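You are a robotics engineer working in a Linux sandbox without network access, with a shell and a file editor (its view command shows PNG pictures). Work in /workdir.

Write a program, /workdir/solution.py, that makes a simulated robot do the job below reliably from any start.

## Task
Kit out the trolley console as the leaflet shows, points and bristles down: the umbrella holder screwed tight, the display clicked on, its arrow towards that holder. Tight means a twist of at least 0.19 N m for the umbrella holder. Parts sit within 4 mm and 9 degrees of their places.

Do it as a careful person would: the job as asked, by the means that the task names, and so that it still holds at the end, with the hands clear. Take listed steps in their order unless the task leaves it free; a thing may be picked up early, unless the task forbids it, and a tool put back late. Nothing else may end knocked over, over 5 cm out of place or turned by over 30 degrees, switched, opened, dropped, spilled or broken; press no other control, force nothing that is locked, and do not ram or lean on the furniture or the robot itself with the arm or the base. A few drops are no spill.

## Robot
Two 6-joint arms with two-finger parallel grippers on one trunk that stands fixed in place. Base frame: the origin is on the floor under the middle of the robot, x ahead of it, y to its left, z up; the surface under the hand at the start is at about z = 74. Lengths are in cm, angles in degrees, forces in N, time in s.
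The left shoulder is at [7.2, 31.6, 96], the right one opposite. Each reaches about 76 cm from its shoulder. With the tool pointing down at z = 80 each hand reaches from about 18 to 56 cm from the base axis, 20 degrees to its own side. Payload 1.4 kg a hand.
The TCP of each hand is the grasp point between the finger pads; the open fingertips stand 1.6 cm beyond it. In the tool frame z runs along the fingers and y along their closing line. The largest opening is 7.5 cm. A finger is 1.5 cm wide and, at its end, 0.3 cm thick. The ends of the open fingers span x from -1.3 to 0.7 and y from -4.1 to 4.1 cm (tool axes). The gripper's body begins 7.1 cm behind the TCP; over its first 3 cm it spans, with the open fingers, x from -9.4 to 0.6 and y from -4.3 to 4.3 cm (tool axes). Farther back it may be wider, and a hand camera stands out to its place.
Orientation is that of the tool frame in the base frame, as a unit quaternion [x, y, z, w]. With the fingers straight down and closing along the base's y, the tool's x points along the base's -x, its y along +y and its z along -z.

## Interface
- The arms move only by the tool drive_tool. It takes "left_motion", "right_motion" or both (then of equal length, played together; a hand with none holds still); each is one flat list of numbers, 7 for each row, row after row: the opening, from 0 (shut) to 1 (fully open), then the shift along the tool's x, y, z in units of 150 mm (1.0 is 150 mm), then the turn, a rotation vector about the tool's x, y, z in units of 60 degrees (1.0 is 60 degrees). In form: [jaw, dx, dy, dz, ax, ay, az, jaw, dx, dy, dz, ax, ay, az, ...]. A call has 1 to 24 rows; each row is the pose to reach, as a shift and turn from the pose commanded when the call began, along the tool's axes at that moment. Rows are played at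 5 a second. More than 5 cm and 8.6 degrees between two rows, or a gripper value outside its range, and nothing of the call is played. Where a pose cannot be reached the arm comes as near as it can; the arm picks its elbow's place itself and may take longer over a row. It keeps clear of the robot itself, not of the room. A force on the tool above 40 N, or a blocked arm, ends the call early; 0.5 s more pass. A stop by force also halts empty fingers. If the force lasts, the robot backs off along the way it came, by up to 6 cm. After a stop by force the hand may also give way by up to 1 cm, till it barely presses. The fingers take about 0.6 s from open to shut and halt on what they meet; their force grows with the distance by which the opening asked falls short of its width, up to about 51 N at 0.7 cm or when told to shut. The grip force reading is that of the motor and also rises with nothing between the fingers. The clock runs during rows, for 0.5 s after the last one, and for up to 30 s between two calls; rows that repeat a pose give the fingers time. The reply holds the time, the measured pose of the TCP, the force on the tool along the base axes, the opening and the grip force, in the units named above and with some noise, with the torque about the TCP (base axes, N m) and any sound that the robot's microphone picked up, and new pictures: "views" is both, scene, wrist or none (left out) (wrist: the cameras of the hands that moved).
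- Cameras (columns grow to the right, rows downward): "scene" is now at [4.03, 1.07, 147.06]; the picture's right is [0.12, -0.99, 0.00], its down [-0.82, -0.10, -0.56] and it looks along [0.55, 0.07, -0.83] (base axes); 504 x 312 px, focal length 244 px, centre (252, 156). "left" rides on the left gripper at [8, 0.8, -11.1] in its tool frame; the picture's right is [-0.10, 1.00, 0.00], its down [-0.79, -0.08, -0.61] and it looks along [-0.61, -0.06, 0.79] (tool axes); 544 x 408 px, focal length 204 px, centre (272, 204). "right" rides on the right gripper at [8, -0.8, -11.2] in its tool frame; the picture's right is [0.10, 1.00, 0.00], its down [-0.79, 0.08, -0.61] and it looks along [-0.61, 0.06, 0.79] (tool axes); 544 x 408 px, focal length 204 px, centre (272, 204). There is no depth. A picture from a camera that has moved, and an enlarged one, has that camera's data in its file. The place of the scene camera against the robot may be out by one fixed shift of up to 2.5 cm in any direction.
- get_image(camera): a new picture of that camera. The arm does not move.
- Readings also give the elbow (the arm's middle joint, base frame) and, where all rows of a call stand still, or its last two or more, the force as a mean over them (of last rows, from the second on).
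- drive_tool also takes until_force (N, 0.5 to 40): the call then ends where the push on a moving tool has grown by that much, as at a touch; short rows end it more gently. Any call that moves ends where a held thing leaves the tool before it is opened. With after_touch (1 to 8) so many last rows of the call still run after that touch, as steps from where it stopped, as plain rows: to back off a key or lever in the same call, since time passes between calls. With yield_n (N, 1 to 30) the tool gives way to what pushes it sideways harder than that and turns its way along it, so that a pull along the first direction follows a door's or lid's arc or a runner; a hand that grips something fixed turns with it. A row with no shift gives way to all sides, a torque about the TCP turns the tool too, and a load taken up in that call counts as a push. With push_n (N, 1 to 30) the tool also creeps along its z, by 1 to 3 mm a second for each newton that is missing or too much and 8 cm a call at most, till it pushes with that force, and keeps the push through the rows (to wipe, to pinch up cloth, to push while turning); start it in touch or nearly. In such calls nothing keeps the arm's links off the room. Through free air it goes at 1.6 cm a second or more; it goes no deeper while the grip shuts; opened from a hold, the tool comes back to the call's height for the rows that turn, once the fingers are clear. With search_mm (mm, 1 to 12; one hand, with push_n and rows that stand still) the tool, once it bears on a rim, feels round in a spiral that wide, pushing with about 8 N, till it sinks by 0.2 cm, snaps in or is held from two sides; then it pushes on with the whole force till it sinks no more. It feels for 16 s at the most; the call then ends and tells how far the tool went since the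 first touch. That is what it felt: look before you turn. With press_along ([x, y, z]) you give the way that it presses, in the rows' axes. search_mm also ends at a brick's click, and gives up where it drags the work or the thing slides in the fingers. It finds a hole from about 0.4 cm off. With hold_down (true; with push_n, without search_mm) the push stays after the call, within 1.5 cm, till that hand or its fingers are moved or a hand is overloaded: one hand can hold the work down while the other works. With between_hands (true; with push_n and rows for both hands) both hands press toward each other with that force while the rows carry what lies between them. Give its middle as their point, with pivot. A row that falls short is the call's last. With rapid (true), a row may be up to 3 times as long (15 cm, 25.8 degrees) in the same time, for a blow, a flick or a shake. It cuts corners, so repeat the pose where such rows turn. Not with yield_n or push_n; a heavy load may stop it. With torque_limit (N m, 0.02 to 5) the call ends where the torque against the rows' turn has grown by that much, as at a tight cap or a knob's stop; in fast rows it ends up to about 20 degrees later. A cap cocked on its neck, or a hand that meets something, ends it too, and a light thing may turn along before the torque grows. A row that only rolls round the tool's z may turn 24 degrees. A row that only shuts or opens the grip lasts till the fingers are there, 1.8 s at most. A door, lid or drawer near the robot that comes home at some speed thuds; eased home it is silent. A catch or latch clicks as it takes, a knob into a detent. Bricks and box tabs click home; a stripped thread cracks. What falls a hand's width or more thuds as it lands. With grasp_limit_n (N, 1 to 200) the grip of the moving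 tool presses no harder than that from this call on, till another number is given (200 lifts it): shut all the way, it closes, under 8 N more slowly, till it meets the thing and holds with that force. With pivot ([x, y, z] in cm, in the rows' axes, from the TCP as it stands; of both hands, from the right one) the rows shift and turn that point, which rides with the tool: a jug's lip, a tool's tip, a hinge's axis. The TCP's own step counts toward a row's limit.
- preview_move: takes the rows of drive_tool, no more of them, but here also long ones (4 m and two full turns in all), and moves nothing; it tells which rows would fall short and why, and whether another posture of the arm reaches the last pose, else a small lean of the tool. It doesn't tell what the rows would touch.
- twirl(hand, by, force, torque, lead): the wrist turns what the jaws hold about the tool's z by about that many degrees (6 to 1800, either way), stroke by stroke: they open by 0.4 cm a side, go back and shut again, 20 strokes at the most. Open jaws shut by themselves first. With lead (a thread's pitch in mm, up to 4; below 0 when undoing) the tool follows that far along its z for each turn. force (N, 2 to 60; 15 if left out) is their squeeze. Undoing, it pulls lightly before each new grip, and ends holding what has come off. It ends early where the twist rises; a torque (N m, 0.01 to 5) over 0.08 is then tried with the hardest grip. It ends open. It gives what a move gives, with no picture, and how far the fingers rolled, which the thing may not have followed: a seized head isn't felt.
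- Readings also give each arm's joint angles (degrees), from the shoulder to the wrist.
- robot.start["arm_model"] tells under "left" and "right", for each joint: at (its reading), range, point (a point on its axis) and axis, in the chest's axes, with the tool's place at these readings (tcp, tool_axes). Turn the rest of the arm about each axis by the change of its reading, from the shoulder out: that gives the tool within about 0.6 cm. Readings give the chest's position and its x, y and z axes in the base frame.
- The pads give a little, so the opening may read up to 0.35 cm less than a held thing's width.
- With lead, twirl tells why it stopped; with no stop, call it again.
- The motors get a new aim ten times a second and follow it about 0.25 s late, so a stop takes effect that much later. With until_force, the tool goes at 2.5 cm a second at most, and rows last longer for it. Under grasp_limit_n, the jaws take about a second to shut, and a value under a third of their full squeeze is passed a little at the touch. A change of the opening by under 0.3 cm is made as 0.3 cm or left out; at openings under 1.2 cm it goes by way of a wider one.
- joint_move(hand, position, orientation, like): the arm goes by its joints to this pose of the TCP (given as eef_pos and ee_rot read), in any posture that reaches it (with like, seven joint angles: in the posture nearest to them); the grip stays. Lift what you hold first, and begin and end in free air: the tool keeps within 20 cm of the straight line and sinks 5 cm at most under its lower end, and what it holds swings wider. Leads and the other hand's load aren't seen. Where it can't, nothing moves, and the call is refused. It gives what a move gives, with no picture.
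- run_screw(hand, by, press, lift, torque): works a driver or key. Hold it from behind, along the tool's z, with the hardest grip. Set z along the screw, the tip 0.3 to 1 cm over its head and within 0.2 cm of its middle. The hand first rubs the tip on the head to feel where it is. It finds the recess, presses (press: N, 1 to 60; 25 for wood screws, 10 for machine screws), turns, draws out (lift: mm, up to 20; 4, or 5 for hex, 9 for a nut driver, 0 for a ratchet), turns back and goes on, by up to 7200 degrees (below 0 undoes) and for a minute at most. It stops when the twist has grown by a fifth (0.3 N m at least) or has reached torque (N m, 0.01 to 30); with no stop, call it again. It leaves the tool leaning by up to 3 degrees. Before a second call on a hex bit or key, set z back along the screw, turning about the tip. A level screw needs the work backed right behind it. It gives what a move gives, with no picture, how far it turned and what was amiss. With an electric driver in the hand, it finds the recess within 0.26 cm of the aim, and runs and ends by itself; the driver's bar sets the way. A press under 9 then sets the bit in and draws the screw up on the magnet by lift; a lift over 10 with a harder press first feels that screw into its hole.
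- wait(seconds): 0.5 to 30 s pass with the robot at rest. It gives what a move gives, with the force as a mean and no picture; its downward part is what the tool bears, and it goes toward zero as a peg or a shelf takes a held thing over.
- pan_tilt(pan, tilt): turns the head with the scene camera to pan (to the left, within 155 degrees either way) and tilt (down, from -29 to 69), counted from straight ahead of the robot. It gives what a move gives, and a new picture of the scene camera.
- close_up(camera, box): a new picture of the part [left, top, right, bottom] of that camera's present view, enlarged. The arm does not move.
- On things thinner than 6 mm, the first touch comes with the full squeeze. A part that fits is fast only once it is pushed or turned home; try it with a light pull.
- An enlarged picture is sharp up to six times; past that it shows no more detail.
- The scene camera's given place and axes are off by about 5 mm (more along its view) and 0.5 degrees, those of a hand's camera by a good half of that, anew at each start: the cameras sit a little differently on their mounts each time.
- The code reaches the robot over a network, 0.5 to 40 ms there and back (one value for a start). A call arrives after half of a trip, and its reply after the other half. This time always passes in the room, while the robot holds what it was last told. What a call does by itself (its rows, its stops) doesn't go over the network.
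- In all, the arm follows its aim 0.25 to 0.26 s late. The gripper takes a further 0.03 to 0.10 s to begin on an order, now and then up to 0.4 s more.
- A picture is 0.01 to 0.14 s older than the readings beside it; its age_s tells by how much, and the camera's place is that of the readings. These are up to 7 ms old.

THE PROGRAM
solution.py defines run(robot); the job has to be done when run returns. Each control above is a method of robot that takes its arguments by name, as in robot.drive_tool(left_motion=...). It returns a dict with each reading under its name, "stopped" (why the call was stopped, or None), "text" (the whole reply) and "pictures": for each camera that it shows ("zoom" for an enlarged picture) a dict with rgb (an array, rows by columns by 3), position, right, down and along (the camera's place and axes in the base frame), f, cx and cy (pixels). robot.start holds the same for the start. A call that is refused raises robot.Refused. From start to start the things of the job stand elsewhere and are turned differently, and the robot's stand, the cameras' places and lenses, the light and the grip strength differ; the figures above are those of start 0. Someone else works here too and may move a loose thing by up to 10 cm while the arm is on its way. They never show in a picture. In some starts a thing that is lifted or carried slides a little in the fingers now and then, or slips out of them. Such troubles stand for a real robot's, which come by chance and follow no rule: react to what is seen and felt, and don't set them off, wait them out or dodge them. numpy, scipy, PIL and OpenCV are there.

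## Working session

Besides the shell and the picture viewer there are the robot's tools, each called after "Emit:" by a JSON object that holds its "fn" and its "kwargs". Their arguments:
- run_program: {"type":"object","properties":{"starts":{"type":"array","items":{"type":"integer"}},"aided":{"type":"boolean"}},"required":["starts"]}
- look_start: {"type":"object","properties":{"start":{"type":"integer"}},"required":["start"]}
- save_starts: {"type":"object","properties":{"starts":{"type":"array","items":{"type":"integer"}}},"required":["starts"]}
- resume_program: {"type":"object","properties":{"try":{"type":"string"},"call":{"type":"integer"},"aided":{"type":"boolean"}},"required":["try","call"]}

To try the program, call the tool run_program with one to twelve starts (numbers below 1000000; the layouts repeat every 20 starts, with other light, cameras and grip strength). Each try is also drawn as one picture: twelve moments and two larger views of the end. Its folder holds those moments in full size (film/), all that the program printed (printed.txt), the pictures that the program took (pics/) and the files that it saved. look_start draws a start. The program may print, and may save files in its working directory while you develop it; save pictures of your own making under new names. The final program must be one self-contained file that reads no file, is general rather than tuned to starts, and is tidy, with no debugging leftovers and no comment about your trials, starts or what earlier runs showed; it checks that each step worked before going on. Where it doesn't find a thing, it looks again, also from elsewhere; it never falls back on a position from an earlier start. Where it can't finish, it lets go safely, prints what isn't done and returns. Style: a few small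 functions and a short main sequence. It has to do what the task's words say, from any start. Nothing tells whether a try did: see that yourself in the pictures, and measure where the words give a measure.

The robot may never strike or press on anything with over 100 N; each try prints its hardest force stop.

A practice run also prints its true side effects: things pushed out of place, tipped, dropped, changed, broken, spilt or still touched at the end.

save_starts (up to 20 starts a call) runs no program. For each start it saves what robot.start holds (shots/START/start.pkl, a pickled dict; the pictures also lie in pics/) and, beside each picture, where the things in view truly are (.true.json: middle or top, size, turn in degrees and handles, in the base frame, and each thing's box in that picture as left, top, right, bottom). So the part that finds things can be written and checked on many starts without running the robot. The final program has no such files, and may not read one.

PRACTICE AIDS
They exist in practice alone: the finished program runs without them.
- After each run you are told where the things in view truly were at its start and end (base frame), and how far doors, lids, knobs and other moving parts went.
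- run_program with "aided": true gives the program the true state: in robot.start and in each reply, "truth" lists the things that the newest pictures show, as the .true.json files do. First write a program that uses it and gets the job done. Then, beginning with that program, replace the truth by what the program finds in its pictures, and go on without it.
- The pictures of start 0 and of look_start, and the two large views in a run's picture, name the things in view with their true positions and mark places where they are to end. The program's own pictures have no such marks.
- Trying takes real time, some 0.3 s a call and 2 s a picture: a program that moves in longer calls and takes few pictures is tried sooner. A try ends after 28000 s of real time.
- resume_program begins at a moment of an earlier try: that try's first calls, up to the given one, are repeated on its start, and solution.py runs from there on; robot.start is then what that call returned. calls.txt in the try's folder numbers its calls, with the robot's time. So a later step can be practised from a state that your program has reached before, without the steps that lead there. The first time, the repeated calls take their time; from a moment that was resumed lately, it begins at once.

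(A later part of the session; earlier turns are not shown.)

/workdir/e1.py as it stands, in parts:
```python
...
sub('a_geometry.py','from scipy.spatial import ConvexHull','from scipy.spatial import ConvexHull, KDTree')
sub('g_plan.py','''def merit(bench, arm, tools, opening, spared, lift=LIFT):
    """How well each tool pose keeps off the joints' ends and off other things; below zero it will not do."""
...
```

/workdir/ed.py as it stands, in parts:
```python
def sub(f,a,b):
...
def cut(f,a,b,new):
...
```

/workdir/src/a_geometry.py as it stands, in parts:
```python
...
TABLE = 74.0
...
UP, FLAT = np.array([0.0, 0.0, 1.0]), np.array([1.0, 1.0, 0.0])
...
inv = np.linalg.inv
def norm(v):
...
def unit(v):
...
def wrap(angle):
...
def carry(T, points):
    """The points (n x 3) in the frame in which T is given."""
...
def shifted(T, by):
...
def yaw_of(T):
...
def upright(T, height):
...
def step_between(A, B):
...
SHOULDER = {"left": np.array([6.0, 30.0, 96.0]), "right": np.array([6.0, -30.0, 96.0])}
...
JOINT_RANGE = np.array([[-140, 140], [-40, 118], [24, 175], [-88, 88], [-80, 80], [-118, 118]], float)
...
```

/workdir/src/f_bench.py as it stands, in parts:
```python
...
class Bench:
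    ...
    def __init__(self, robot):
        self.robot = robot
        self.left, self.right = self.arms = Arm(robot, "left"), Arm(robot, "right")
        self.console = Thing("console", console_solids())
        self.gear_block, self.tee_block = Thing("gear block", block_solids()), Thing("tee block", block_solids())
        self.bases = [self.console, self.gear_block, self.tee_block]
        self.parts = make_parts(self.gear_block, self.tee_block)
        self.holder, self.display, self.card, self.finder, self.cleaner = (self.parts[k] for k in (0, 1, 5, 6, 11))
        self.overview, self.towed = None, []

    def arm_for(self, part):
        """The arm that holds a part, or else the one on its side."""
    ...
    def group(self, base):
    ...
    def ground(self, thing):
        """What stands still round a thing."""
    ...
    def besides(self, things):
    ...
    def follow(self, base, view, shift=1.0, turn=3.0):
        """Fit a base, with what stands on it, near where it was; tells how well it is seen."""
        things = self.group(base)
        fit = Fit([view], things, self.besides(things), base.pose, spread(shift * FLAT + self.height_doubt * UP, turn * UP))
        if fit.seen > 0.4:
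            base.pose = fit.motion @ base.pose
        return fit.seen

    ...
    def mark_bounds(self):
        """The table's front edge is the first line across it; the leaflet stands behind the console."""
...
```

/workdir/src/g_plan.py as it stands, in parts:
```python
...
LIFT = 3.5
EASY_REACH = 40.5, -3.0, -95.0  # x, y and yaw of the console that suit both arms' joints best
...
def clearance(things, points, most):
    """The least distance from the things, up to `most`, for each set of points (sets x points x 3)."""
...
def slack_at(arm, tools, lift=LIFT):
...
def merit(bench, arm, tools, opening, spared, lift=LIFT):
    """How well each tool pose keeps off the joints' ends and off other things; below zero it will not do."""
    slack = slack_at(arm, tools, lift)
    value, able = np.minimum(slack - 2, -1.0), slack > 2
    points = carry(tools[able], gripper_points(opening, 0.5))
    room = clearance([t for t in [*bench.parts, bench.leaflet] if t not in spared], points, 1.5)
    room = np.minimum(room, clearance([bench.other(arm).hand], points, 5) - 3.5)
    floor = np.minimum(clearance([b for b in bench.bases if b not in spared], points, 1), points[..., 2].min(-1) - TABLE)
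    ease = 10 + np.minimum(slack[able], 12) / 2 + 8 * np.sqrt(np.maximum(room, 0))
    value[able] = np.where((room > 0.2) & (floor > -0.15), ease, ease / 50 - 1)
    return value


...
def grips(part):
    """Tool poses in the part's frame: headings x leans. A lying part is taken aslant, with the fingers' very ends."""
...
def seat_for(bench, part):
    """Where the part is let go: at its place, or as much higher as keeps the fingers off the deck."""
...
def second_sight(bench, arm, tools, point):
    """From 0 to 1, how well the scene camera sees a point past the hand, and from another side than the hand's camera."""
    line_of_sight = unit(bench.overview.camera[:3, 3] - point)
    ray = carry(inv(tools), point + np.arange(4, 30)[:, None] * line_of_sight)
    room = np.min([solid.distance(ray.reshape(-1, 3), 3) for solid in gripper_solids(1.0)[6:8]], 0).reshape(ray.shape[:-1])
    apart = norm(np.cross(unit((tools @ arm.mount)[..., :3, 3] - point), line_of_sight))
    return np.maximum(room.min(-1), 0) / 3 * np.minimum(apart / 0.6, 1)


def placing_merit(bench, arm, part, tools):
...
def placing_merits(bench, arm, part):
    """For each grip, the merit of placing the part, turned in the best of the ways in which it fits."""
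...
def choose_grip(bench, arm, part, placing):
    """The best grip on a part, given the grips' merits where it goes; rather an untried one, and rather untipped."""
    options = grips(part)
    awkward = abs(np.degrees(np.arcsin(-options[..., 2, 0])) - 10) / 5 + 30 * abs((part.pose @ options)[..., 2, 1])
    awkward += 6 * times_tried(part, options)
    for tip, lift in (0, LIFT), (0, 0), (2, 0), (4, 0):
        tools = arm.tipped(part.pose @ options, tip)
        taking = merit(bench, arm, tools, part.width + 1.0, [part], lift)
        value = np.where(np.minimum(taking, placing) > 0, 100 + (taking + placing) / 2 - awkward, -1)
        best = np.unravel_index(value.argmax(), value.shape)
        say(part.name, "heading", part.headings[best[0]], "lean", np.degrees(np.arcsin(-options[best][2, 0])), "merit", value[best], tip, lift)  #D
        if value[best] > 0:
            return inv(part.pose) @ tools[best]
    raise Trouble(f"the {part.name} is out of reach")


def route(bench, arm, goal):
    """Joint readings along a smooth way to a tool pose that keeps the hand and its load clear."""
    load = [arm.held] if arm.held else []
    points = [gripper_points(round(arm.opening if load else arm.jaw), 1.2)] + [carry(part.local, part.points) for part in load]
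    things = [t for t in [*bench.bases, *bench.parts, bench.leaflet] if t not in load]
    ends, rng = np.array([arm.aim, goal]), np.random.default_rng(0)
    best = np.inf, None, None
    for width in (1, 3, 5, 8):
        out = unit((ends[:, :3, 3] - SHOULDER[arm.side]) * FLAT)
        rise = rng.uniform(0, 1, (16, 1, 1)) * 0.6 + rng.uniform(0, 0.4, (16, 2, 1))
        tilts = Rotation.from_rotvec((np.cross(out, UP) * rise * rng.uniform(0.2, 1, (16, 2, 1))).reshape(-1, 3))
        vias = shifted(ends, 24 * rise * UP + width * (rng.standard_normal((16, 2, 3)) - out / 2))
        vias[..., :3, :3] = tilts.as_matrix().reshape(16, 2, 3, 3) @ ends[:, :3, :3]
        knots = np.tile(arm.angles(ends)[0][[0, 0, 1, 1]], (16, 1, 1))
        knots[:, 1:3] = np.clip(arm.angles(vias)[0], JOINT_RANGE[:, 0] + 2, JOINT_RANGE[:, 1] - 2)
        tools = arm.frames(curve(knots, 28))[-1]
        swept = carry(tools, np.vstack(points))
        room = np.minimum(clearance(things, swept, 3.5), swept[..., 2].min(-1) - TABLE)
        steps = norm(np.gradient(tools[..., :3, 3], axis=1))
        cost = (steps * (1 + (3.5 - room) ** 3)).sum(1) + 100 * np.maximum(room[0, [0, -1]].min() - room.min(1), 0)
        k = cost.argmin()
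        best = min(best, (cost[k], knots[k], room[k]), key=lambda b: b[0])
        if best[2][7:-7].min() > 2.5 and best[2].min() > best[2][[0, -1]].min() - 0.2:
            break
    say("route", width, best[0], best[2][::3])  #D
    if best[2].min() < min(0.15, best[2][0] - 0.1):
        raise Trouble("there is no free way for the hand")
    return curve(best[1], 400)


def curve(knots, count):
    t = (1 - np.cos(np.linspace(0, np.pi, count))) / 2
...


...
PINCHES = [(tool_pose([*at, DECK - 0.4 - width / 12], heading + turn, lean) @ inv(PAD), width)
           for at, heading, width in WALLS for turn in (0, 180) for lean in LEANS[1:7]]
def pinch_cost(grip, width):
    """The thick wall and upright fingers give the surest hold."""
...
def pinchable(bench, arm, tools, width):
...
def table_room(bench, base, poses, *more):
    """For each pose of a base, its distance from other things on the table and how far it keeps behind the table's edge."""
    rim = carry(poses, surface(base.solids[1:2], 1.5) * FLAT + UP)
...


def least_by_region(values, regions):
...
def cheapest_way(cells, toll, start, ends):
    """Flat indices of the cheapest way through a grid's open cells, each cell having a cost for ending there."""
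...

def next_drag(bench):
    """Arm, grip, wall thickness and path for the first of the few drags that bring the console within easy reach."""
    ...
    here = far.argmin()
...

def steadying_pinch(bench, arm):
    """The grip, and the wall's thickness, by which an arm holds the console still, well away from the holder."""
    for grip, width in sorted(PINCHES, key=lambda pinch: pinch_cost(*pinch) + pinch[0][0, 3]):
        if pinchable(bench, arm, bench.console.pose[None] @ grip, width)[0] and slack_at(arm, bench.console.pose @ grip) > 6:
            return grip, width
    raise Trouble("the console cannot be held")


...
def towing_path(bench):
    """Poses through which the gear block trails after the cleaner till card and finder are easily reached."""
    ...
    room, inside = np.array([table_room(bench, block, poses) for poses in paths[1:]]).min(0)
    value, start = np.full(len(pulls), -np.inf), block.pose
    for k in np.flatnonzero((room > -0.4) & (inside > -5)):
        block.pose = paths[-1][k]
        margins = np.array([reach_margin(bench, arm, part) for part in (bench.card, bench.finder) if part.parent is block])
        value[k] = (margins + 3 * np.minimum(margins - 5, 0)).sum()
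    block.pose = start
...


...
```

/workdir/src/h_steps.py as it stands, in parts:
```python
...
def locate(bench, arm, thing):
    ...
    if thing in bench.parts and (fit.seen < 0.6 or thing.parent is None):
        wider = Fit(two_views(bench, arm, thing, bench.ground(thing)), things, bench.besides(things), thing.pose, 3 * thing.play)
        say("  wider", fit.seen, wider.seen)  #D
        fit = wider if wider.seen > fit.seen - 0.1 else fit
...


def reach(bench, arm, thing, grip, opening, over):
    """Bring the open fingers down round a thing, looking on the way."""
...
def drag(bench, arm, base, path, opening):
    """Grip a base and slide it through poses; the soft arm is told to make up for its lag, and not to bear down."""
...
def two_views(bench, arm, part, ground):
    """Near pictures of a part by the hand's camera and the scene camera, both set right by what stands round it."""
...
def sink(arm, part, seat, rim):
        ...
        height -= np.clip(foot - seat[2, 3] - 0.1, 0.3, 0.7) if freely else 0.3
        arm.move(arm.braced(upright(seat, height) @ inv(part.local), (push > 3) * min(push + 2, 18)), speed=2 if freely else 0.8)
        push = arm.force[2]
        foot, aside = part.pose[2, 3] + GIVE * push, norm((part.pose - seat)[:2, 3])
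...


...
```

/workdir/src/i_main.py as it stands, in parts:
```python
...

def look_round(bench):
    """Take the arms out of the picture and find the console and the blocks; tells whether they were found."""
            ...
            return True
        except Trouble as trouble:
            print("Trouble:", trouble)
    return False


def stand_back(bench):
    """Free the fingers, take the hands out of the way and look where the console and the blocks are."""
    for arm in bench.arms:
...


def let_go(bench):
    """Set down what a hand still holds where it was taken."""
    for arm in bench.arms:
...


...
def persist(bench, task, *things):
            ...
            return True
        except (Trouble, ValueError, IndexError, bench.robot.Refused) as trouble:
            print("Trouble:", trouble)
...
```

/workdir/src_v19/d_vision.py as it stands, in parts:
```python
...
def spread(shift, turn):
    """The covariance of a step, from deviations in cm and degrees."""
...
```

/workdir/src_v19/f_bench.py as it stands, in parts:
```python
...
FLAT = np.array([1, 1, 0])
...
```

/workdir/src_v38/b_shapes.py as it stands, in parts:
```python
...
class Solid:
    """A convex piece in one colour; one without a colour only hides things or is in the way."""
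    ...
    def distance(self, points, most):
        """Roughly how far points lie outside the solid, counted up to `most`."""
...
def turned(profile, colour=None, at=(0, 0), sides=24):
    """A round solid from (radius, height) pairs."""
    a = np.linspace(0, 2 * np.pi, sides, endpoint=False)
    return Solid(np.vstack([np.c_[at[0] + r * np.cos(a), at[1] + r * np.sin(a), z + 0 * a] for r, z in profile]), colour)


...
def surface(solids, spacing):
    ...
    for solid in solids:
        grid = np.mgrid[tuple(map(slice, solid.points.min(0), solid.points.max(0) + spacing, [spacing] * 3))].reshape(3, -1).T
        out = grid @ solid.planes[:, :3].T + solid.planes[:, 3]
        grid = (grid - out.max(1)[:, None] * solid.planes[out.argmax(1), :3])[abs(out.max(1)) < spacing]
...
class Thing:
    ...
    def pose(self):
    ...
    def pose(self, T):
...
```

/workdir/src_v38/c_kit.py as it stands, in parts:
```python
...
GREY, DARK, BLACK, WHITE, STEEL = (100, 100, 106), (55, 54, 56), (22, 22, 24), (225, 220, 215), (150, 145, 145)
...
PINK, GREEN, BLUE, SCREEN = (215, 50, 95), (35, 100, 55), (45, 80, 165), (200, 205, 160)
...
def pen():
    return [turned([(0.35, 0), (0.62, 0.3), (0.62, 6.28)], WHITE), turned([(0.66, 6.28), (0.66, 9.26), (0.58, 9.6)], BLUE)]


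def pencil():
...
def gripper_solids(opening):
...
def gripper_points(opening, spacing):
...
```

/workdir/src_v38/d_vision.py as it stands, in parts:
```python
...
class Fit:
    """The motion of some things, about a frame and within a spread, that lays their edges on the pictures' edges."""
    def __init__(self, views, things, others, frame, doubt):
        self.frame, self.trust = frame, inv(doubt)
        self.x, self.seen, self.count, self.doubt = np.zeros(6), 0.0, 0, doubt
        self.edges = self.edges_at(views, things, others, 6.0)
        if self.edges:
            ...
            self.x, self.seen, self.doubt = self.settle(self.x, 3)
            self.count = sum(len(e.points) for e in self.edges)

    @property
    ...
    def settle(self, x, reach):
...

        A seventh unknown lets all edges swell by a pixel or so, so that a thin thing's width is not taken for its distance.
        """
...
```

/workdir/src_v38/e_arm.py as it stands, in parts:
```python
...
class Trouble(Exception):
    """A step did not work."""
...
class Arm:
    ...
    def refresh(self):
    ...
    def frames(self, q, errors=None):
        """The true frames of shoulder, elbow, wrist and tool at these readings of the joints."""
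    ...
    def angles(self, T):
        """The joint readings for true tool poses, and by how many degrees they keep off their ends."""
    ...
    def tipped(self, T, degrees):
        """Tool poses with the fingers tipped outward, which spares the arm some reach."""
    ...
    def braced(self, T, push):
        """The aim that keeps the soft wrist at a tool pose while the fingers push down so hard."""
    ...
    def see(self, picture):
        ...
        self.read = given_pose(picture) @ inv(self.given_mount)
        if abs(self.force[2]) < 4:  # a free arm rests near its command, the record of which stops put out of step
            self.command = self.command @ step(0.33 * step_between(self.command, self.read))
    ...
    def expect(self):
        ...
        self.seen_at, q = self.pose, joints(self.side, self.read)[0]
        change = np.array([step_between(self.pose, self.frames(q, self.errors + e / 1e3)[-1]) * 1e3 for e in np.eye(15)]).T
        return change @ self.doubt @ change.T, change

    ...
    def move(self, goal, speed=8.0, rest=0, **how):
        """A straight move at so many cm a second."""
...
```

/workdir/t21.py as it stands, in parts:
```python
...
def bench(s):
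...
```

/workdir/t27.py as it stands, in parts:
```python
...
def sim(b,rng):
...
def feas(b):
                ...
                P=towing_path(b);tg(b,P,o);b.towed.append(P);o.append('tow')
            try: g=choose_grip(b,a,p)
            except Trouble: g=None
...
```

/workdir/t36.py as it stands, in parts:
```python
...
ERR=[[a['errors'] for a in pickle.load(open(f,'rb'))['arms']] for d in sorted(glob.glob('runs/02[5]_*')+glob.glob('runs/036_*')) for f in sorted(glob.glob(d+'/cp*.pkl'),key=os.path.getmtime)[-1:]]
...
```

```bash
cd /workdir && python3 - <<'E'
from ed import *
sub('b_shapes.py','''    return Solid(np.vstack([np.c_[at[0] + r * np.cos(a), at[1] + r * np.sin(a), z + 0 * a] for r, z in profile]), colour)
''','''    rings = [np.c_[at[0] + r * np.cos(a), at[1] + r * np.sin(a), z + 0 * a] for r, z in profile]
    return Solid(np.vstack(rings), colour)
''')
sub('b_shapes.py','''        grid = np.mgrid[tuple(map(slice, solid.points.min(0), solid.points.max(0) + spacing, [spacing] * 3))].reshape(3, -1).T
''','''        spans = tuple(map(slice, solid.points.min(0), solid.points.max(0) + spacing, [spacing] * 3))
        grid = np.mgrid[spans].reshape(3, -1).T
''')
sub('c_kit.py','''    return [turned([(0.35, 0), (0.62, 0.3), (0.62, 6.28)], WHITE), turned([(0.66, 6.28), (0.66, 9.26), (0.58, 9.6)], BLUE)]
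''','''    return [turned([(0.35, 0), (0.62, 0.3), (0.62, 6.28)], WHITE),
            turned([(0.66, 6.28), (0.66, 9.26), (0.58, 9.6)], BLUE)]
''')
sub('d_vision.py','''A seventh unknown lets all edges swell by a pixel or so, so that a thin thing's width is not taken for its distance.''','''A seventh unknown lets all edges swell a little, so that a thin thing's width is not taken for its distance.''')
sub('d_vision.py','''        self.x, self.seen, self.count, self.doubt = np.zeros(6), 0.0, 0, doubt
''','''        self.x, self.seen, self.doubt = np.zeros(6), 0.0, doubt
''')
sub('d_vision.py','''            self.count = sum(len(e.points) for e in self.edges)
''','''        self.count = sum(len(e.points) for e in self.edges)  #D
''')
sub('e_arm.py','''        change = np.array([step_between(self.pose, self.frames(q, self.errors + e / 1e3)[-1]) * 1e3 for e in np.eye(15)]).T
''','''        varied = [self.frames(q, self.errors + e / 1e3)[-1] for e in np.eye(15)]
        change = np.array([step_between(self.pose, T) * 1e3 for T in varied]).T
''')
sub('e_arm.py','''  # a free arm rests near its command, the record of which stops put out of step''','''  # a free arm rests near its command: keep the record of that from drifting''')
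sub('f_bench.py','''        things = self.group(base)
        fit = Fit([view], things, self.besides(things), base.pose, spread(shift * FLAT + self.height_doubt * UP, turn * UP))
''','''        things, doubt = self.group(base), spread(shift * FLAT + self.height_doubt * UP, turn * UP)
        fit = Fit([view], things, self.besides(things), base.pose, doubt)
''')
sub('f_bench.py','''self.holder, self.display, self.card, self.finder, self.cleaner = (self.parts[k] for k in (0, 1, 5, 6, 11))''','''self.holder, self.card, self.finder, self.cleaner = (self.parts[k] for k in (0, 5, 6, 11))''')
sub('g_plan.py','''    floor = np.minimum(clearance([b for b in bench.bases if b not in spared], points, 1), points[..., 2].min(-1) - TABLE)
''','''    floor = clearance([base for base in bench.bases if base not in spared], points, 1)
    floor = np.minimum(floor, points[..., 2].min(-1) - TABLE)
''')
sub('g_plan.py','''    """From 0 to 1, how well the scene camera sees a point past the hand, and from another side than the hand's camera."""''','''    """From 0 to 1, how well the scene camera sees a point past the hand, and from another side than the hand does."""''')
sub('g_plan.py','''    room = np.min([solid.distance(ray.reshape(-1, 3), 3) for solid in gripper_solids(1.0)[6:8]], 0).reshape(ray.shape[:-1])
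''','''    room = np.min([solid.distance(ray.reshape(-1, 3), 3) for solid in gripper_solids(1.0)[6:8]], 0)
''')
sub('g_plan.py','''    return np.maximum(room.min(-1), 0) / 3 * np.minimum(apart / 0.6, 1)''','''    return np.maximum(room.reshape(ray.shape[:-1]).min(-1), 0) / 3 * np.minimum(apart / 0.6, 1)''')
sub('g_plan.py','''    """For each pose of a base, its distance from other things on the table and how far it keeps behind the table's edge."""''','''    """For each pose of a base, its distance from other things and how far it keeps behind the table's edge."""''')
sub('g_plan.py','''        if pinchable(bench, arm, bench.console.pose[None] @ grip, width)[0] and slack_at(arm, bench.console.pose @ grip) > 6:
''','''        tool = bench.console.pose @ grip
        if pinchable(bench, arm, tool[None], width)[0] and slack_at(arm, tool) > 6:
''')
sub('g_plan.py','''    value, start = np.full(len(pulls), -np.inf), block.pose
''','''    value, start = np.full(len(pulls), -np.inf), block.pose
    wanted = [part for part in (bench.card, bench.finder) if part.parent is block]
''')
sub('g_plan.py','''for part in (bench.card, bench.finder) if part.parent is block])''','''for part in wanted])''')
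sub('h_steps.py','''        wider = Fit(two_views(bench, arm, thing, bench.ground(thing)), things, bench.besides(things), thing.pose, 3 * thing.play)
''','''        views = two_views(bench, arm, thing, bench.ground(thing))
        wider = Fit(views, things, bench.besides(things), thing.pose, 3 * thing.play)
''')
sub('h_steps.py','''        arm.move(arm.braced(upright(seat, height) @ inv(part.local), (push > 3) * min(push + 2, 18)), speed=2 if freely else 0.8)
''','''        aim = arm.braced(upright(seat, height) @ inv(part.local), (push > 3) * min(push + 2, 18))
        arm.move(aim, speed=2 if freely else 0.8)
''')
cut('g_plan.py','def route(','def curve(','''def arcs(arm, ends, width, rng, count=16):
    """Knots, in joint readings, of some arcs that rise between two tool poses and stray so widely."""
    out = unit((ends[:, :3, 3] - SHOULDER[arm.side]) * FLAT)
    rise = rng.uniform(0, 1, (count, 1, 1)) * 0.6 + rng.uniform(0, 0.4, (count, 2, 1))
    tilts = Rotation.from_rotvec((np.cross(out, UP) * rise * rng.uniform(0.2, 1, (count, 2, 1))).reshape(-1, 3))
    vias = shifted(ends, 24 * rise * UP + width * (rng.standard_normal((count, 2, 3)) - out / 2))
    vias[..., :3, :3] = tilts.as_matrix().reshape(count, 2, 3, 3) @ ends[:, :3, :3]
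    knots = np.tile(arm.angles(ends)[0][[0, 0, 1, 1]], (count, 1, 1))
    knots[:, 1:3] = np.clip(arm.angles(vias)[0], JOINT_RANGE[:, 0] + 2, JOINT_RANGE[:, 1] - 2)
    return knots


def route(bench, arm, goal):
    """Joint readings along a smooth way to a tool pose that keeps the hand and its load clear."""
    load = [arm.held] if arm.held else []
    points = [gripper_points(round(arm.opening if load else arm.jaw), 1.2)] + [carry(p.local, p.points) for p in load]
    things = [t for t in [*bench.bases, *bench.parts, bench.leaflet] if t not in load]
    best, rng = (np.inf, None, None), np.random.default_rng(0)
    for width in (1, 3, 5, 8):
        knots = arcs(arm, np.array([arm.aim, goal]), width, rng)
        tools = arm.frames(curve(knots, 28))[-1]
        swept = carry(tools, np.vstack(points))
        rooms = np.minimum(clearance(things, swept, 3.5), swept[..., 2].min(-1) - TABLE)
        steps = norm(np.gradient(tools[..., :3, 3], axis=1))
        costs = (steps * (1 + (3.5 - rooms) ** 3)).sum(1) + 100 * np.maximum(rooms[0, [0, -1]].min() - rooms.min(1), 0)
        _, arc, room = best = min(best, *zip(costs, knots, rooms), key=lambda option: option[0])
        if room[7:-7].min() > 2.5 and room.min() > room[[0, -1]].min() - 0.2:
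            break
    say("route", width, best[0], room[::3])  #D
    if room.min() < min(0.15, room[0] - 0.1):
        raise Trouble("there is no free way for the hand")
    return curve(arc, 400)


''')
cut('g_plan.py','def next_drag(','def steadying_pinch(','''class DragGrid:
    """Poses of the console over x, y and yaw: which are free, what passing them costs, and how ill they serve."""

    def __init__(self, bench):
        start, (best_x, best_y, best_yaw) = bench.console.pose, EASY_REACH
        goal = pose([max(best_x, bench.table_edge + 10), best_y, TABLE], best_yaw)
        x, y, yaw = np.mgrid[-6:36:1.5, -30:30:1.5, -15:376:7.5]
        self.poses = shifted(goal @ pose(yaw=yaw), np.stack([x, y, 0 * x], -1))
        self.far = np.hypot(norm((self.poses - start)[..., :3, 3]), (yaw - (yaw_of(start) - best_yaw) % 360) / 5)
        self.here, self.listed = self.far.argmin(), self.poses.reshape(-1, 4, 4)
        self.listed[self.here] = start
        room, inside = np.stack([table_room(bench, bench.console, row, bench.leaflet) for row in self.poses], 1)
        self.free = (room > -0.7) & (inside > -4) | (self.far < 2)
        self.clear = (room > 0.3) | (self.far < 2)
        self.toll = 1 + 2 * (2 - room) ** 2 + np.maximum(-inside, 0)
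        self.flaws = np.hypot(norm((self.poses - goal)[..., :3, 3]), wrap(yaw_of(self.poses) - best_yaw) / 4)
        self.flaws += 4 * np.maximum(1.3 - room, 0) - 0.8 * room + 1.5 * np.maximum(-inside, 0)

    def holds(self, bench):
        """Each arm and pinch, with the regions of poses that one drag by it connects, and the cost of that drag."""
        for arm, (grip, width) in product(bench.arms, PINCHES):
            slack = np.full(self.free.shape, -9, np.float32)
            slack[self.free] = slack_at(arm, self.poses[self.free] @ grip)
            if not pinchable(bench, arm, self.listed[[self.here]] @ grip, width)[0]:
                slack[self.far < 3] = -9
            cost = np.maximum(12 - slack, 0) / 8 + float(pinch_cost(grip, width))
            for cells, brushing in (self.clear, 0), (self.free, 4):
                regions = ndimage.label(cells & (slack > np.minimum(self.far - 1, 5)), np.ones((3, 3, 3)), np.int16)[0]
                yield arm, grip, width, regions, cost + brushing


def next_drag(bench):
    """Arm, grip, wall thickness and path for the first of the few drags that bring the console within easy reach."""
    grid = DragGrid(bench)
    holds, flaws, here = list(grid.holds(bench)), grid.flaws, grid.here
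    least, best = flaws.flat[here], None
    for *_, regions, cost in holds * 4:
        flaws = np.minimum(flaws, least_by_region(flaws, regions) + cost)
    for arm, grip, width, regions, cost in holds:
        if least_by_region(flaws, regions).flat[here] + cost.flat[here] < least:
            way = cheapest_way(regions == regions.flat[here], grid.toll, here, flaws)
            way = way[np.cumprod(pinchable(bench, arm, grid.listed[way] @ grip, width)) > 0]
            if len(way) > 1 and flaws.flat[way[-1]] + cost.flat[here] < least:
                least, best = flaws.flat[way[-1]] + cost.flat[here], (arm, grip, width, grid.listed[way])
    return best


''')
sub('i_main.py','''    stand_back(bench)
    for part in bench.group(bench.console)[1:]:''','''    let_go(bench)
    for part in bench.group(bench.console)[1:]:''')
sub('i_main.py','''        except Trouble as trouble:
''','''        except (*MISHAPS, bench.robot.Refused) as trouble:
''')
sub('i_main.py','''except (Trouble, ValueError, IndexError, bench.robot.Refused) as''','''except (*MISHAPS, bench.robot.Refused) as''')
sub('i_main.py','''def look_round(''','''MISHAPS = Trouble, ValueError, IndexError, cv2.error  # the last three come of pictures that show nothing to fit


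def look_round(''')
E
sed -i 's/choose_grip(b,a,p)/choose_grip(b,a,p,placing_merits(b,a,p))/' t27.py
cat > t42.py <<'E'
from t36 import *
def synth(s):
    rng=np.random.default_rng(s);b=bench(s%20);u=rng.uniform
    for a,e in zip(b.arms,ERR[rng.integers(len(ERR))]): a.errors=e.copy();a.refresh()
    edge=np.clip(rng.normal(31,4),22,39);y=np.clip(rng.normal(-1,7),-19,16)
    while True:
        b.console.pose=pose([edge+u(18,32),y,74],u(-180,180))
        b.gear_block.pose=pose([edge+u(14,31),y-u(25,34),74],-90+u(-28,28))
        b.tee_block.pose=pose([edge+u(14,29),y+u(23,35),74],-90+u(-33,33))
        R=[table_room(b,x,x.pose[None]) for x in b.bases]
        if min(r[0][0] for r in R)>1 and min(r[1][0] for r in R)>1.5 and b.console.pose[0,3]<67 and b.gear_block.pose[0,3]<66 and b.tee_block.pose[0,3]<62: break
    b.mark_bounds();b.table_edge=edge+.8
    return b,rng
if __name__=='__main__':
  for s in eval(sys.argv[1]):
    b,rng=synth(s);d=f'e{b.table_edge:.0f} '+' '.join(f'({x.pose[0,3]:.0f},{x.pose[1,3]:.0f},{yaw_of(x.pose):.0f})' for x in b.bases)
    o=sim(b,rng);x=[]
    try: steadying_pinch(b,b.left)
    except Trouble: x=['NOSTEADY']
    print(s,d,'>',o[-1].split('>')[-1] if o else '',len(o),*x,*feas(b),flush=True)
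E
export OMP_NUM_THREADS=1 OPENBLAS_NUM_THREADS=1; (timeout 3000 python3 t42.py 'range(0,80,2)' > o1.txt 2>&1 &) ; (timeout 3000 python3 t42.py 'range(1,80,2)' > o2.txt 2>&1 &); sleep 560; cat o1.txt o2.txt | sort -n
```

```text
0 e31 (49,3,113) (60,-27,-77) (53,38,-69) > (41,-3,-96) 1 h360/0 tow h360/0
1 e35 (66,1,-68) (55,-31,-95) (57,25,-73) > (45,-3,-96) 1 h360/0 tow h360/0
2 e30 (48,-4,36) (55,-31,-115) (47,27,-86) > (40,-1,-94) 1 h30/0 tow h30/0
4 e31 (55,11,-25) (58,-23,-97) (59,45,-111) > (41,3,-87) 1 h360/0 tow h30/0
6 e39 (64,-19,169) (57,-52,-98) (57,15,-119) > (49,-11,-95) 1 h360/0 tow (score card r2 -0 12 tip 1) h360/0 (red chip r-2 -4 8 tip 1)
8 e26 (49,-11,-14) (52,-43,-115) (54,21,-58) > (38,-4,-94) 1 h360/0 tow h360/0
10 e29 (55,-6,-60) (54,-33,-104) (55,24,-106) > (41,-3,-95) 1 h360/0 tow h360/0
12 e36 (61,4,-142) (54,-25,-93) (56,38,-106) > (46,1,-96) 1 h360/0 tow h360/0
14 e28 (57,-12,51) (50,-44,-78) (48,18,-74) > (41,-10,-88) 1 h360/0 tow h360/0
16 e34 (56,6,44) (48,-27,-70) (48,39,-111) > (44,0,-95) 1 h360/0 tow h360/0 tow h360/0 tow NO score card h360/0 h360/0 h360/0
18 e27 (55,4,147) (56,-30,-117) (52,35,-82) > (40,-3,-96) 1 h30/0 tow h30/0
20 e37 (61,9,-33) (51,-17,-63) (60,37,-81) > (46,10,-96) 1 h360/0 tow h360/0 tow h360/0 tow NO score card h360/0 h360/0 h360/0 (blue chip r-4 -13 2 tip 2) (red chip r-4 -12 3 tip 2)
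22 e27 (53,-10,-15) (57,-43,-71) (41,20,-83) > (41,-6,-86) 1 h360/0 tow h360/0
24 e33 (57,-9,23) (56,-42,-113) (58,24,-76) > (43,-3,-96) 1 h30/0 tow h30/0
26 e23 (53,7,130) (52,-23,-97) (49,37,-99) > (40,3,-94) 1 h30/0 tow h30/0
28 e32 (50,-3,-162) (51,-36,-65) (54,30,-101) > (43,-3,-93) 1 h360/0 tow h360/0
30 e35 (61,-8,145) (55,-37,-75) (57,24,-90) > (45,-3,-95) 1 h360/0 tow h360/0 (blue chip r-2 -11 6 tip 1) (red chip r2 -11 5 tip 1)
32 e35 (57,-1,67) (65,-35,-80) (60,27,-102) > (45,-3,-96) 2 h360/8 tow h360/8 (blue chip r-2 -11 5 tip 1) (red chip r-4 2 11 tip 1)
34 e27 (53,16,-6) (53,-17,-68) (48,51,-63) > (37,4,-89) 1 h360/0 tow h360/0
36 e31 (59,-3,151) (55,-28,-92) (52,23,-97) > (40,-3,-94) 1 h360/0 tow h360/0
38 e32 (59,1,-36) (54,-28,-95) (49,34,-89) > (42,-1,-97) 1 h360/0 tow h360/0
40 e28 (46,-6,69) (56,-36,-99) (50,25,-116) > (41,-3,-96) 1 h360/0 tow h360/0
42 e28 (55,4,-146) (57,-28,-74) (43,33,-99) > (40,-3,-94) 1 h360/0 tow h360/0
44 e32 (63,1,-122) (60,-25,-99) (56,32,-60) > (40,-2,-94) 1 h360/0 tow h360/0
46 e37 (63,-3,156) (51,-34,-75) (58,29,-65) > (47,-3,-96) 1 h360/0 tow h360/0 tow h360/0 tow (score card r-2 -6 2 tip 3) h360/0 h360/0 h360/0
48 e37 (56,0,-9) (57,-26,-98) (60,32,-74) > (47,-0,-95) 1 h360/0 tow (score card r0 -2 6 tip 2) h360/0 (blue chip r4 -11 5 tip 1) (red chip r2 -10 4 tip 1)
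50 e30 (52,4,98) (51,-28,-111) (52,35,-78) > (41,0,-87) 2
52 e33 (50,-1,18) (62,-30,-117) (50,33,-64) > (43,-3,-93) 1 h30/0 tow h30/0
54 e31 (56,8,-149) (52,-23,-111) (58,42,-92) > (41,7,-95) 1 (red chip r0 -12 3 tip 2)
56 e33 (60,12,16) (50,-19,-98) (55,38,-121) > (43,8,-97) 1
58 e32 (53,-16,162) (53,-43,-87) (60,18,-93) > (42,-6,-94) 1 h360/0 tow h360/0 (blue chip r4 -12 3 tip 2) (red chip r4 -12 4 tip 2)
60 e30 (61,5,131) (53,-29,-62) (49,32,-78) > (40,-3,-94) 2 h360/0 tow h360/0
62 e26 (52,-4,126) (45,-35,-117) (41,25,-82) > (40,-3,-94) 1
64 e31 (54,-11,-100) (52,-43,-71) (50,24,-118) > (41,-3,-96) 1 h360/0 tow h360/0
66 e30 (51,-4,-91) (54,-34,-113) (53,30,-79) > (40,-3,-97) 1 h30/0 tow h30/0
68 e35 (61,4,171) (60,-22,-89) (58,29,-112) > (46,4,-94) 1 h360/0 tow h360/0
70 e28 (53,5,-76) (53,-24,-67) (53,36,-105) > (40,-0,-96) 1 h360/0 tow h360/0
72 e32 (50,3,78) (50,-27,-115) (49,38,-63) > (42,2,-88) 1
74 e33 (59,4,23) (55,-21,-76) (60,36,-89) > (43,3,-88) 1 h360/0 tow h360/0 NO blue chip NO red chip
76 e39 (66,6,-152) (57,-24,-64) (55,33,-111) > (50,3,-101) 1 h360/0 tow h360/0 tow h360/0 tow (score card r-2 -2 12 tip 1) h360/0 h360/0 h360/0
78 e33 (62,-4,-46) (56,-32,-100) (55,27,-67) > (43,-3,-93) 1 h360/0 tow h360/0
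```

```bash
cd /workdir && cat o2.txt | tail -5; free -m; dmesg 2>/dev/null | tail -3; export OMP_NUM_THREADS=1 OPENBLAS_NUM_THREADS=1; python3 - <<'E'
from t42 import *
b,rng=synth(3);t=time.time();o=sim(b,rng);print(o,time.time()-t,resource.getrusage(0).ru_maxrss//1024)
E
```

```text
1 e35 (66,1,-68) (55,-31,-95) (57,25,-73) > (45,-3,-96) 1 h360/0 tow h360/0
               total        used        free      shared  buff/cache   available
Mem:            3984         467        3335          13         476        3516
Swap:              0           0           0
Still running in the background as job /tmp/bash_jobs.1000/5fa8bf321314 (pid 13905).
```

```bash
kill -- -$(cat /tmp/bash_jobs.1000/5fa8bf321314/pid); pkill -f t42.py; cd /workdir; export OMP_NUM_THREADS=1 OPENBLAS_NUM_THREADS=1; timeout 100 python3 - <<'E'
from t42 import *
import faulthandler;faulthandler.dump_traceback_later(30,exit=True)
b,rng=synth(3);t=time.time();o=sim(b,rng);print(o,time.time()-t,resource.getrusage(0).ru_maxrss//1024)
E
```

```text
Timeout (0:00:30)!
Thread 0x00007fac1ecf4780 (most recent call first):
  File "/workdir/src/b_shapes.py", line 93 in surface
  File "/workdir/src/g_plan.py", line 184 in table_room
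  File "/workdir/t42.py", line 10 in synth
  File "<stdin>", line 3 in <module>
```

```bash
cd /workdir; export OMP_NUM_THREADS=1 OPENBLAS_NUM_THREADS=1; sed -i 's/    edge=np.clip(rng.normal(31,4),22,39);y=np.clip(rng.normal(-1,7),-19,16)/    edge=np.clip(rng.normal(31,4),22,39);y=np.clip(rng.normal(-1,7),-19,16);b.table_edge=edge/' t42.py; cat > t43.py <<'E'
from t42 import *
for s,e,C,G,T,name in [(16,34,(44,0,-95),(48,-27,-70),(48,39,-111),'score card'),(20,37,(46,10,-96),(51,-17,-63),(60,37,-81),'score card'),(74,33,(43,3,-88),(55,-21,-76),(60,36,-89),'blue chip')]:
    b,rng=synth(s);b.table_edge=e
    for x,v in zip(b.bases,(C,G,T)): x.pose=pose([*v[:2],74],v[2])
    b.leaflet.pose=pose([76,C[1],74],pitch=15)
    for p in b.parts:
        if p.name==name: break
        p.parent,p.local=b.console,p.place
    a=b.arm_for(p);print(s,a.errors[:6],p.pose[:3,3]);print('place',placing_merits(b,a,p))
    for tip in 0,4,7,10: print(tip,slack_at(a,a.tipped(p.pose@grips(p),tip),0).max(1),slack_at(a,a.tipped(p.pose@grips(p),tip)).max(1))
    if p is b.card:
        P=towing_path(b);b.gear_block.pose=P[-1];print(P[-1][:3,3],yaw_of(P[-1]),table_room(b,b.gear_block,P[-1:]),p.pose[:3,3])
        for tip in 0,4,7,10: print(tip,slack_at(a,a.tipped(p.pose@grips(p),tip),0).max(1),slack_at(a,a.tipped(p.pose@grips(p),tip)).max(1))
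        print(a.angles(p.pose@grips(p))[0][1,:5])
E
python3 t43.py
```

```text
16 [-0.16  0.04  1.31 -7.33  0.1   2.53] [ 58.56 -26.77  74.4 ]
place [[ -15.22  -34.05  -52.35  -71.6   -94.7  -118.77 -143.55 -171.79 -202.69   -0.86   -0.63   -0.62   -0.61]
 [ -59.68  -43.32  -29.53  -16.3    28.84   22.74   -0.62   -0.62   -0.62  -78.45  -96.95 -115.72 -137.37]]
0 [19.15  4.84] [15.1  -5.21]
4 [27.51 19.28] [24.54 14.81]
7 [33.45 21.08] [29.42 21.08]
10 [38.98 21.11] [33.25 21.11]
[ 44.18 -25.7   74.  ] -74.72336303108106 (array([0.33]), array([-3.9])) [ 54.72 -26.35  74.4 ]
0 [19.31 15.76] [13.1   9.95]
4 [27.71 23.9 ] [21.51 18.31]
7 [33.7  28.59] [27.59 24.13]
10 [38.02 28.69] [33.45 28.69]
[[   8.48   64.54   42.47   79.37   -0.24  -99.43]
 [   5.76   66.95   36.76   84.03   -8.11 -102.29]
 [   3.39   71.06   28.44   90.11  -14.87 -105.03]
 [   1.06   79.25   12.45  100.46  -21.46 -108.08]
 [  -1.5    80.1    12.45  103.46  -28.73 -112.06]]
20 [-0.4   0.03  0.47 -1.24 -1.06 -0.37] [ 61.45 -15.49  74.4 ]
place [[ -59.19  -82.33 -103.89 -126.45 -153.29 -182.65 -211.96 -244.19 -278.08  -37.89  -20.91  -13.08  -13.2 ]
 [-105.78  -83.88  -65.2   -47.12  -27.3    -0.66   -0.63   -0.63   -0.62 -128.01 -148.57 -172.23 -198.94]]
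0 [-28.18 -30.1 ] [-32.21 -33.97]
4 [-16.27 -19.27] [-21.   -23.02]
7 [  4.09 -10.77] [-12.08 -14.99]
10 [17.64 12.88] [11.54  5.59]
[ 47.29 -15.75  74.  ] -68.20037390566546 (array([-0.28]), array([-4.38])) [ 57.84 -15.19  74.4 ]
0 [-15.18 -15.92] [-21.22 -21.24]
4 [12.8  11.06] [ 1.64 -0.89]
7 [23.87 22.44] [17.36 15.92]
10 [31.38 29.86] [25.84 24.1 ]
[[  20.22   78.95   13.29   88.95    0.52  -91.46]
 [  17.56   78.57   13.29   90.01   -7.43  -94.23]
 [  15.23   78.59   13.29   91.24  -14.32  -96.83]
 [  12.92   78.93   13.29   92.8   -21.11  -99.68]
 [  10.38   79.72   13.29   95.1   -28.68 -103.38]]
74 [ 0.17 -0.07  0.18  0.63  1.84  1.16] [60.92 40.52 74.4 ]
place [[ 28.37  28.2   27.76  27.1   27.01  26.26  27.49  24.79  -0.58  25.4  -10.69  -9.48  -8.7 ]
 [ 28.37  28.2   27.76  27.1   27.01  26.26  27.49  24.79  -0.58  25.4  -10.69  -9.48  -8.7 ]]
0 [-19.29 -19.84] [-22.6  -23.84]
4 [3.88 4.02] [-10.83 -11.24]
7 [18.17 18.77] [13.26 13.28]
10 [27.41 28.31] [23.81 24.31]
```

```bash
cd /workdir; export OMP_NUM_THREADS=1 OPENBLAS_NUM_THREADS=1; python3 - <<'E'
from ed import *
sub('g_plan.py','(0, LIFT), (0, 0), (2, 0), (4, 0):','(0, LIFT), (0, 0), (2, 0), (4, 0), (6, 0), (8, 0):')
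E
(timeout 3000 python3 t42.py 'range(100,240,2)' > o1.txt 2>&1 &) ; (timeout 3000 python3 t42.py 'range(101,240,2)' > o2.txt 2>&1 &); sleep 575; cat o1.txt o2.txt | wc -l
```

```text
94
```

```bash
cd /workdir; for i in $(seq 56); do pgrep -f t42.py >/dev/null || break; sleep 10; done; cat o1.txt o2.txt | wc -l;  cat o1.txt o2.txt | sort -n | grep -E "NO|r-?[5-9]|tow.*tow|Error" | sed 's/ h[0-9]*\/[0-9]*//g'
```

```text
140
101 e24 (50,3,-10) (37,-30,-86) (43,30,-80) > (41,-3,-95) 1 NO display
102 e40 (59,6,-95) (59,-24,-67) (58,36,-79) > (49,0,-97) 1 tow tow NOTOW tow NO score card NO laser finder NOTOW (blue chip r-2 -11 6 tip 1) (red chip r-2 -3 8 tip 1)
105 e37 (61,13,-37) (53,-20,-88) (59,39,-86) > (47,5,-89) 1 tow (blue chip r-4 -12 3 tip 2) (red chip r6 4 12 tip 0)
115 e24 (53,-6,-180) (39,-37,-95) (40,22,-113) > (38,-6,-96) 1 NO display
119 e39 (60,-7,-2) (55,-39,-114) (60,18,-90) > (49,-7,-94) 1 tow (score card r0 -13 6 tip 2) (blue chip r8 3 11 tip 0) (red chip r6 -6 4 tip 1)
132 e33 (50,-13,93) (56,-40,-73) (58,15,-90) > (42,-9,-96) 1 NO white ball tow (blue chip r6 -5 7 tip 1) (red chip r4 -5 4 tip 1)
143 e37 (66,-1,-67) (63,-32,-64) (60,28,-96) > (47,-3,-93) 1 tow (score card r0 -11 3 tip 4) (blue chip r-6 -13 2 tip 2) (red chip r-6 -3 8 tip 1)
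182 e36 (58,10,104) (54,-20,-104) (59,45,-118) > (48,7,-95) 2 tow tow
196 e34 (63,8,62) (51,-23,-65) (50,32,-121) > (44,3,-96) 1 tow (score card r-6 -8 5 tip 2)
205 e39 (59,12,-29) (55,-17,-113) (58,47,-64) > (49,12,-95) 1 tow tow tow NO score card NO laser finder (blue chip r-4 -12 3 tip 2) (red chip r4 -11 5 tip 1)
231 e40 (66,0,-166) (65,-30,-65) (59,26,-104) > (50,-3,-95) 1 tow tow tow NO score card (blue chip r-2 -11 6 tip 1) (red chip r2 -11 6 tip 1)
236 e38 (66,1,-36) (62,-25,-85) (54,34,-105) > (48,-0,-96) 1 tow tow (score card r-6 -3 5 tip 2)
```

```bash
cd /workdir; export OMP_NUM_THREADS=1 OPENBLAS_NUM_THREADS=1; cat > t43.py <<'E'
from t42 import *
np.set_printoptions(precision=0)
for s,name in eval(sys.argv[1]):
    b,rng=synth(s);sim(b,rng)
    for p in b.parts:
        if p.name==name: break
        p.parent,p.local=b.console,p.place
    a=b.arm_for(p);print(s,a.errors[:6],p.pose[:3,3],b.console.pose[:3,3],b.table_edge)
    if p is b.card:
      for h in (-1.5,0,2.5):
        for x in (-3.5,0,3.5):
            g=shifted(grips(p),[x,0,h])[1,:9];T=seat_for(b,p)@g
            print(h,x,'place',np.where(placing_merit(b,a,p,T)>0,slack_at(a,T),np.nan),'take',slack_at(a,shifted(p.pose,[-10,0,0])@g,0))
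    else:
        k=slice(None,None,len(p.headings)//4)
        print('place',placing_merits(b,a,p)[k]);print('take',merit(b,a,p.pose@grips(p),p.width+1,[p],0).max(0));print(slack_at(a,p.pose@grips(p),0)[k])
E
python3 t43.py '[(102,"score card"),(205,"score card"),(231,"score card"),(101,"display"),(132,"white ball")]'
```

```text
102 [ 1. -0.  0.  1.  5. -1.] [ 70. -24.  74.] [49.  0. 74.] 39.8
-1.5 -3.5 place [nan nan nan nan nan nan nan nan nan] take [  12.   -0.  -15.  -22.  -32.  -44.  -62.  -85. -114.]
-1.5 0 place [nan nan nan nan nan nan nan nan nan] take [   1.  -16.  -24.  -33.  -44.  -60.  -79. -104. -134.]
-1.5 3.5 place [nan nan nan nan nan nan nan nan nan] take [ -16.  -25.  -34.  -45.  -58.  -77.  -98. -124. -156.]
0 -3.5 place [nan nan nan nan nan nan nan nan nan] take [   8.  -11.  -17.  -25.  -34.  -48.  -65.  -87. -116.]
0 0 place [nan nan nan nan nan 19. 32. nan nan] take [ -10.  -18.  -26.  -35.  -46.  -63.  -82. -106. -136.]
0 3.5 place [nan nan nan nan 15. nan nan nan nan] take [ -18.  -27.  -37.  -47.  -61.  -80. -101. -127. -157.]
2.5 -3.5 place [nan nan nan nan nan nan nan nan nan] take [  -2.  -16.  -22.  -29.  -40.  -54.  -70.  -92. -119.]
2.5 0 place [nan nan nan nan nan 12. 28. 25. nan] take [ -15.  -23.  -31.  -39.  -53.  -69.  -88. -111. -139.]
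2.5 3.5 place [nan nan nan nan  6. 23. nan nan nan] take [ -22.  -32.  -41.  -51.  -68.  -86. -107. -131. -161.]
205 [-0.  0.  1. -7.  0.  3.] [ 63. -24.  74.] [49. 12. 74.] 39.29325506186712
-1.5 -3.5 place [nan nan nan nan nan nan nan nan nan] take [-19.  10.  21.  29.  38.  46.  38.  29.  20.]
-1.5 0 place [nan nan nan nan nan nan nan nan nan] take [ 7. 18. 25. 32. 38. 45. 37. 28. 18.]
-1.5 3.5 place [nan nan nan nan nan nan nan nan nan] take [14. 22. 28. 33. 38. 43. 35. 26. 16.]
0 -3.5 place [nan nan nan nan nan nan nan nan nan] take [-21.   6.  18.  27.  35.  43.  38.  29.  20.]
0 0 place [nan nan nan nan nan nan nan nan nan] take [ 3. 15. 22. 29. 36. 43. 37. 28. 18.]
0 3.5 place [nan nan nan nan nan nan nan nan nan] take [12. 19. 25. 30. 36. 41. 35. 26. 16.]
2.5 -3.5 place [nan nan nan nan nan nan nan nan nan] take [-25.  -5.  13.  22.  31.  39.  38.  29.  20.]
2.5 0 place [nan nan nan nan nan nan nan nan nan] take [-4. 10. 18. 25. 32. 38. 37. 28. 18.]
2.5 3.5 place [nan nan nan nan nan nan nan nan nan] take [ 7. 15. 21. 26. 31. 36. 35. 26. 16.]
231 [-0.  0.  1. -2. -1. -0.] [ 76. -29.  74.] [50. -3. 74.] 39.8
-1.5 -3.5 place [nan nan nan nan nan nan nan nan nan] take [ -48.  -58.  -68.  -79.  -94. -114. -136. -163. -196.]
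-1.5 0 place [nan nan nan nan nan nan nan nan nan] take [ -58.  -69.  -81.  -93. -111. -133. -157. -186. -220.]
-1.5 3.5 place [nan nan nan nan nan nan nan nan nan] take [ -69.  -82.  -96. -110. -130. -154. -179. -210. -245.]
0 -3.5 place [nan nan nan nan nan nan nan nan nan] take [ -50.  -60.  -70.  -81.  -97. -117. -138. -165. -197.]
0 0 place [nan nan nan nan nan  8. 23. nan nan] take [ -60.  -72.  -83.  -96. -115. -136. -159. -188. -221.]
0 3.5 place [nan nan nan nan nan nan nan nan nan] take [ -71.  -85.  -98. -112. -133. -157. -182. -212. -246.]
2.5 -3.5 place [nan nan nan nan nan nan nan nan nan] take [ -55.  -65.  -75.  -86. -104. -123. -144. -169. -200.]
2.5 0 place [nan nan nan nan nan nan 18. 30. nan] take [ -64.  -76.  -87. -101. -121. -142. -164. -192. -224.]
2.5 3.5 place [nan nan nan nan nan 12. nan nan nan] take [ -75.  -89. -102. -118. -140. -163. -187. -216. -249.]
101 [ 0. -0.  0. -1.  2.  1.] [ 30. -36.  76.] [41. -3. 74.] 23.66149807267251
place [[ -1.  -1.  -3.  -7. -12. -17. -23. -31. -39.  -1.  -1.  -1.  -1.]
 [ -1.  -1.  26.  29.  31.  31.  31.  31.  31.  -1.  -1.  -1. -18.]
 [ -1.  -1.  -1.  -1.  -1.  -1.  -1.  -1.  -1.  -1.  -1.  -1.  -1.]
 [-32. -35. -37. -39. -42. -45. -48. -63. -88. -31. -29. -28. -27.]]
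take [26. 26. 26. 26. 24. 21. -1. -1. -1. 26. 26. 26. 26.]
[[ 24.  24.  23.  23.  23.  23.  23.  18.   3.  24.  24.  24.  25.]
 [ 10.   5.   2.  -2.  -4.  -6.  -7.  -8. -20.  16.  21.  26.  22.]
 [ 16.  11.   5.   0.  -6. -13. -21. -29. -39.  22.  22.  22.  22.]
 [-37. -40. -42. -44. -46. -49. -51. -53. -56. -35. -33. -31. -29.]]
132 [ 0.  0.  0. -3. -0. -1.] [66.  9. 76.] [42. -9. 74.] 32.69113773967675
place [[32. 32. 31. 31. 31. 31. 31. 31. 31. 29. 30. 31. 31.]
 [32. 32. 31. 31. 31. 31. 31. 31. 31. 29. 30. 31. 31.]
 [32. 32. 31. 31. 31. 31. 31. 31. 31. 29. 30. 31. 31.]
 [32. 32. 31. 31. 31. 31. 31. 31. 31. 29. 30. 31. 31.]]
take [ -90. -112.  -96.  -68.  -39.   -7.   -1.   -1.   -1.  -70.  -51.  -34.  -20.]
[[-128. -117. -108.  -99.  -91.  -84.  -78.  -73.  -68. -141. -153. -165. -180.]
 [-155. -123.  -95.  -69.  -40.  -15.   25.   42.   54. -188. -217. -251. -289.]
 [-103. -112. -122. -133. -146. -165. -187. -215. -251.  -94.  -89.  -84.  -80.]
 [-108. -140. -169. -199. -234. -269. -303. -340. -378.  -79.  -56.  -42.  -43.]]
```

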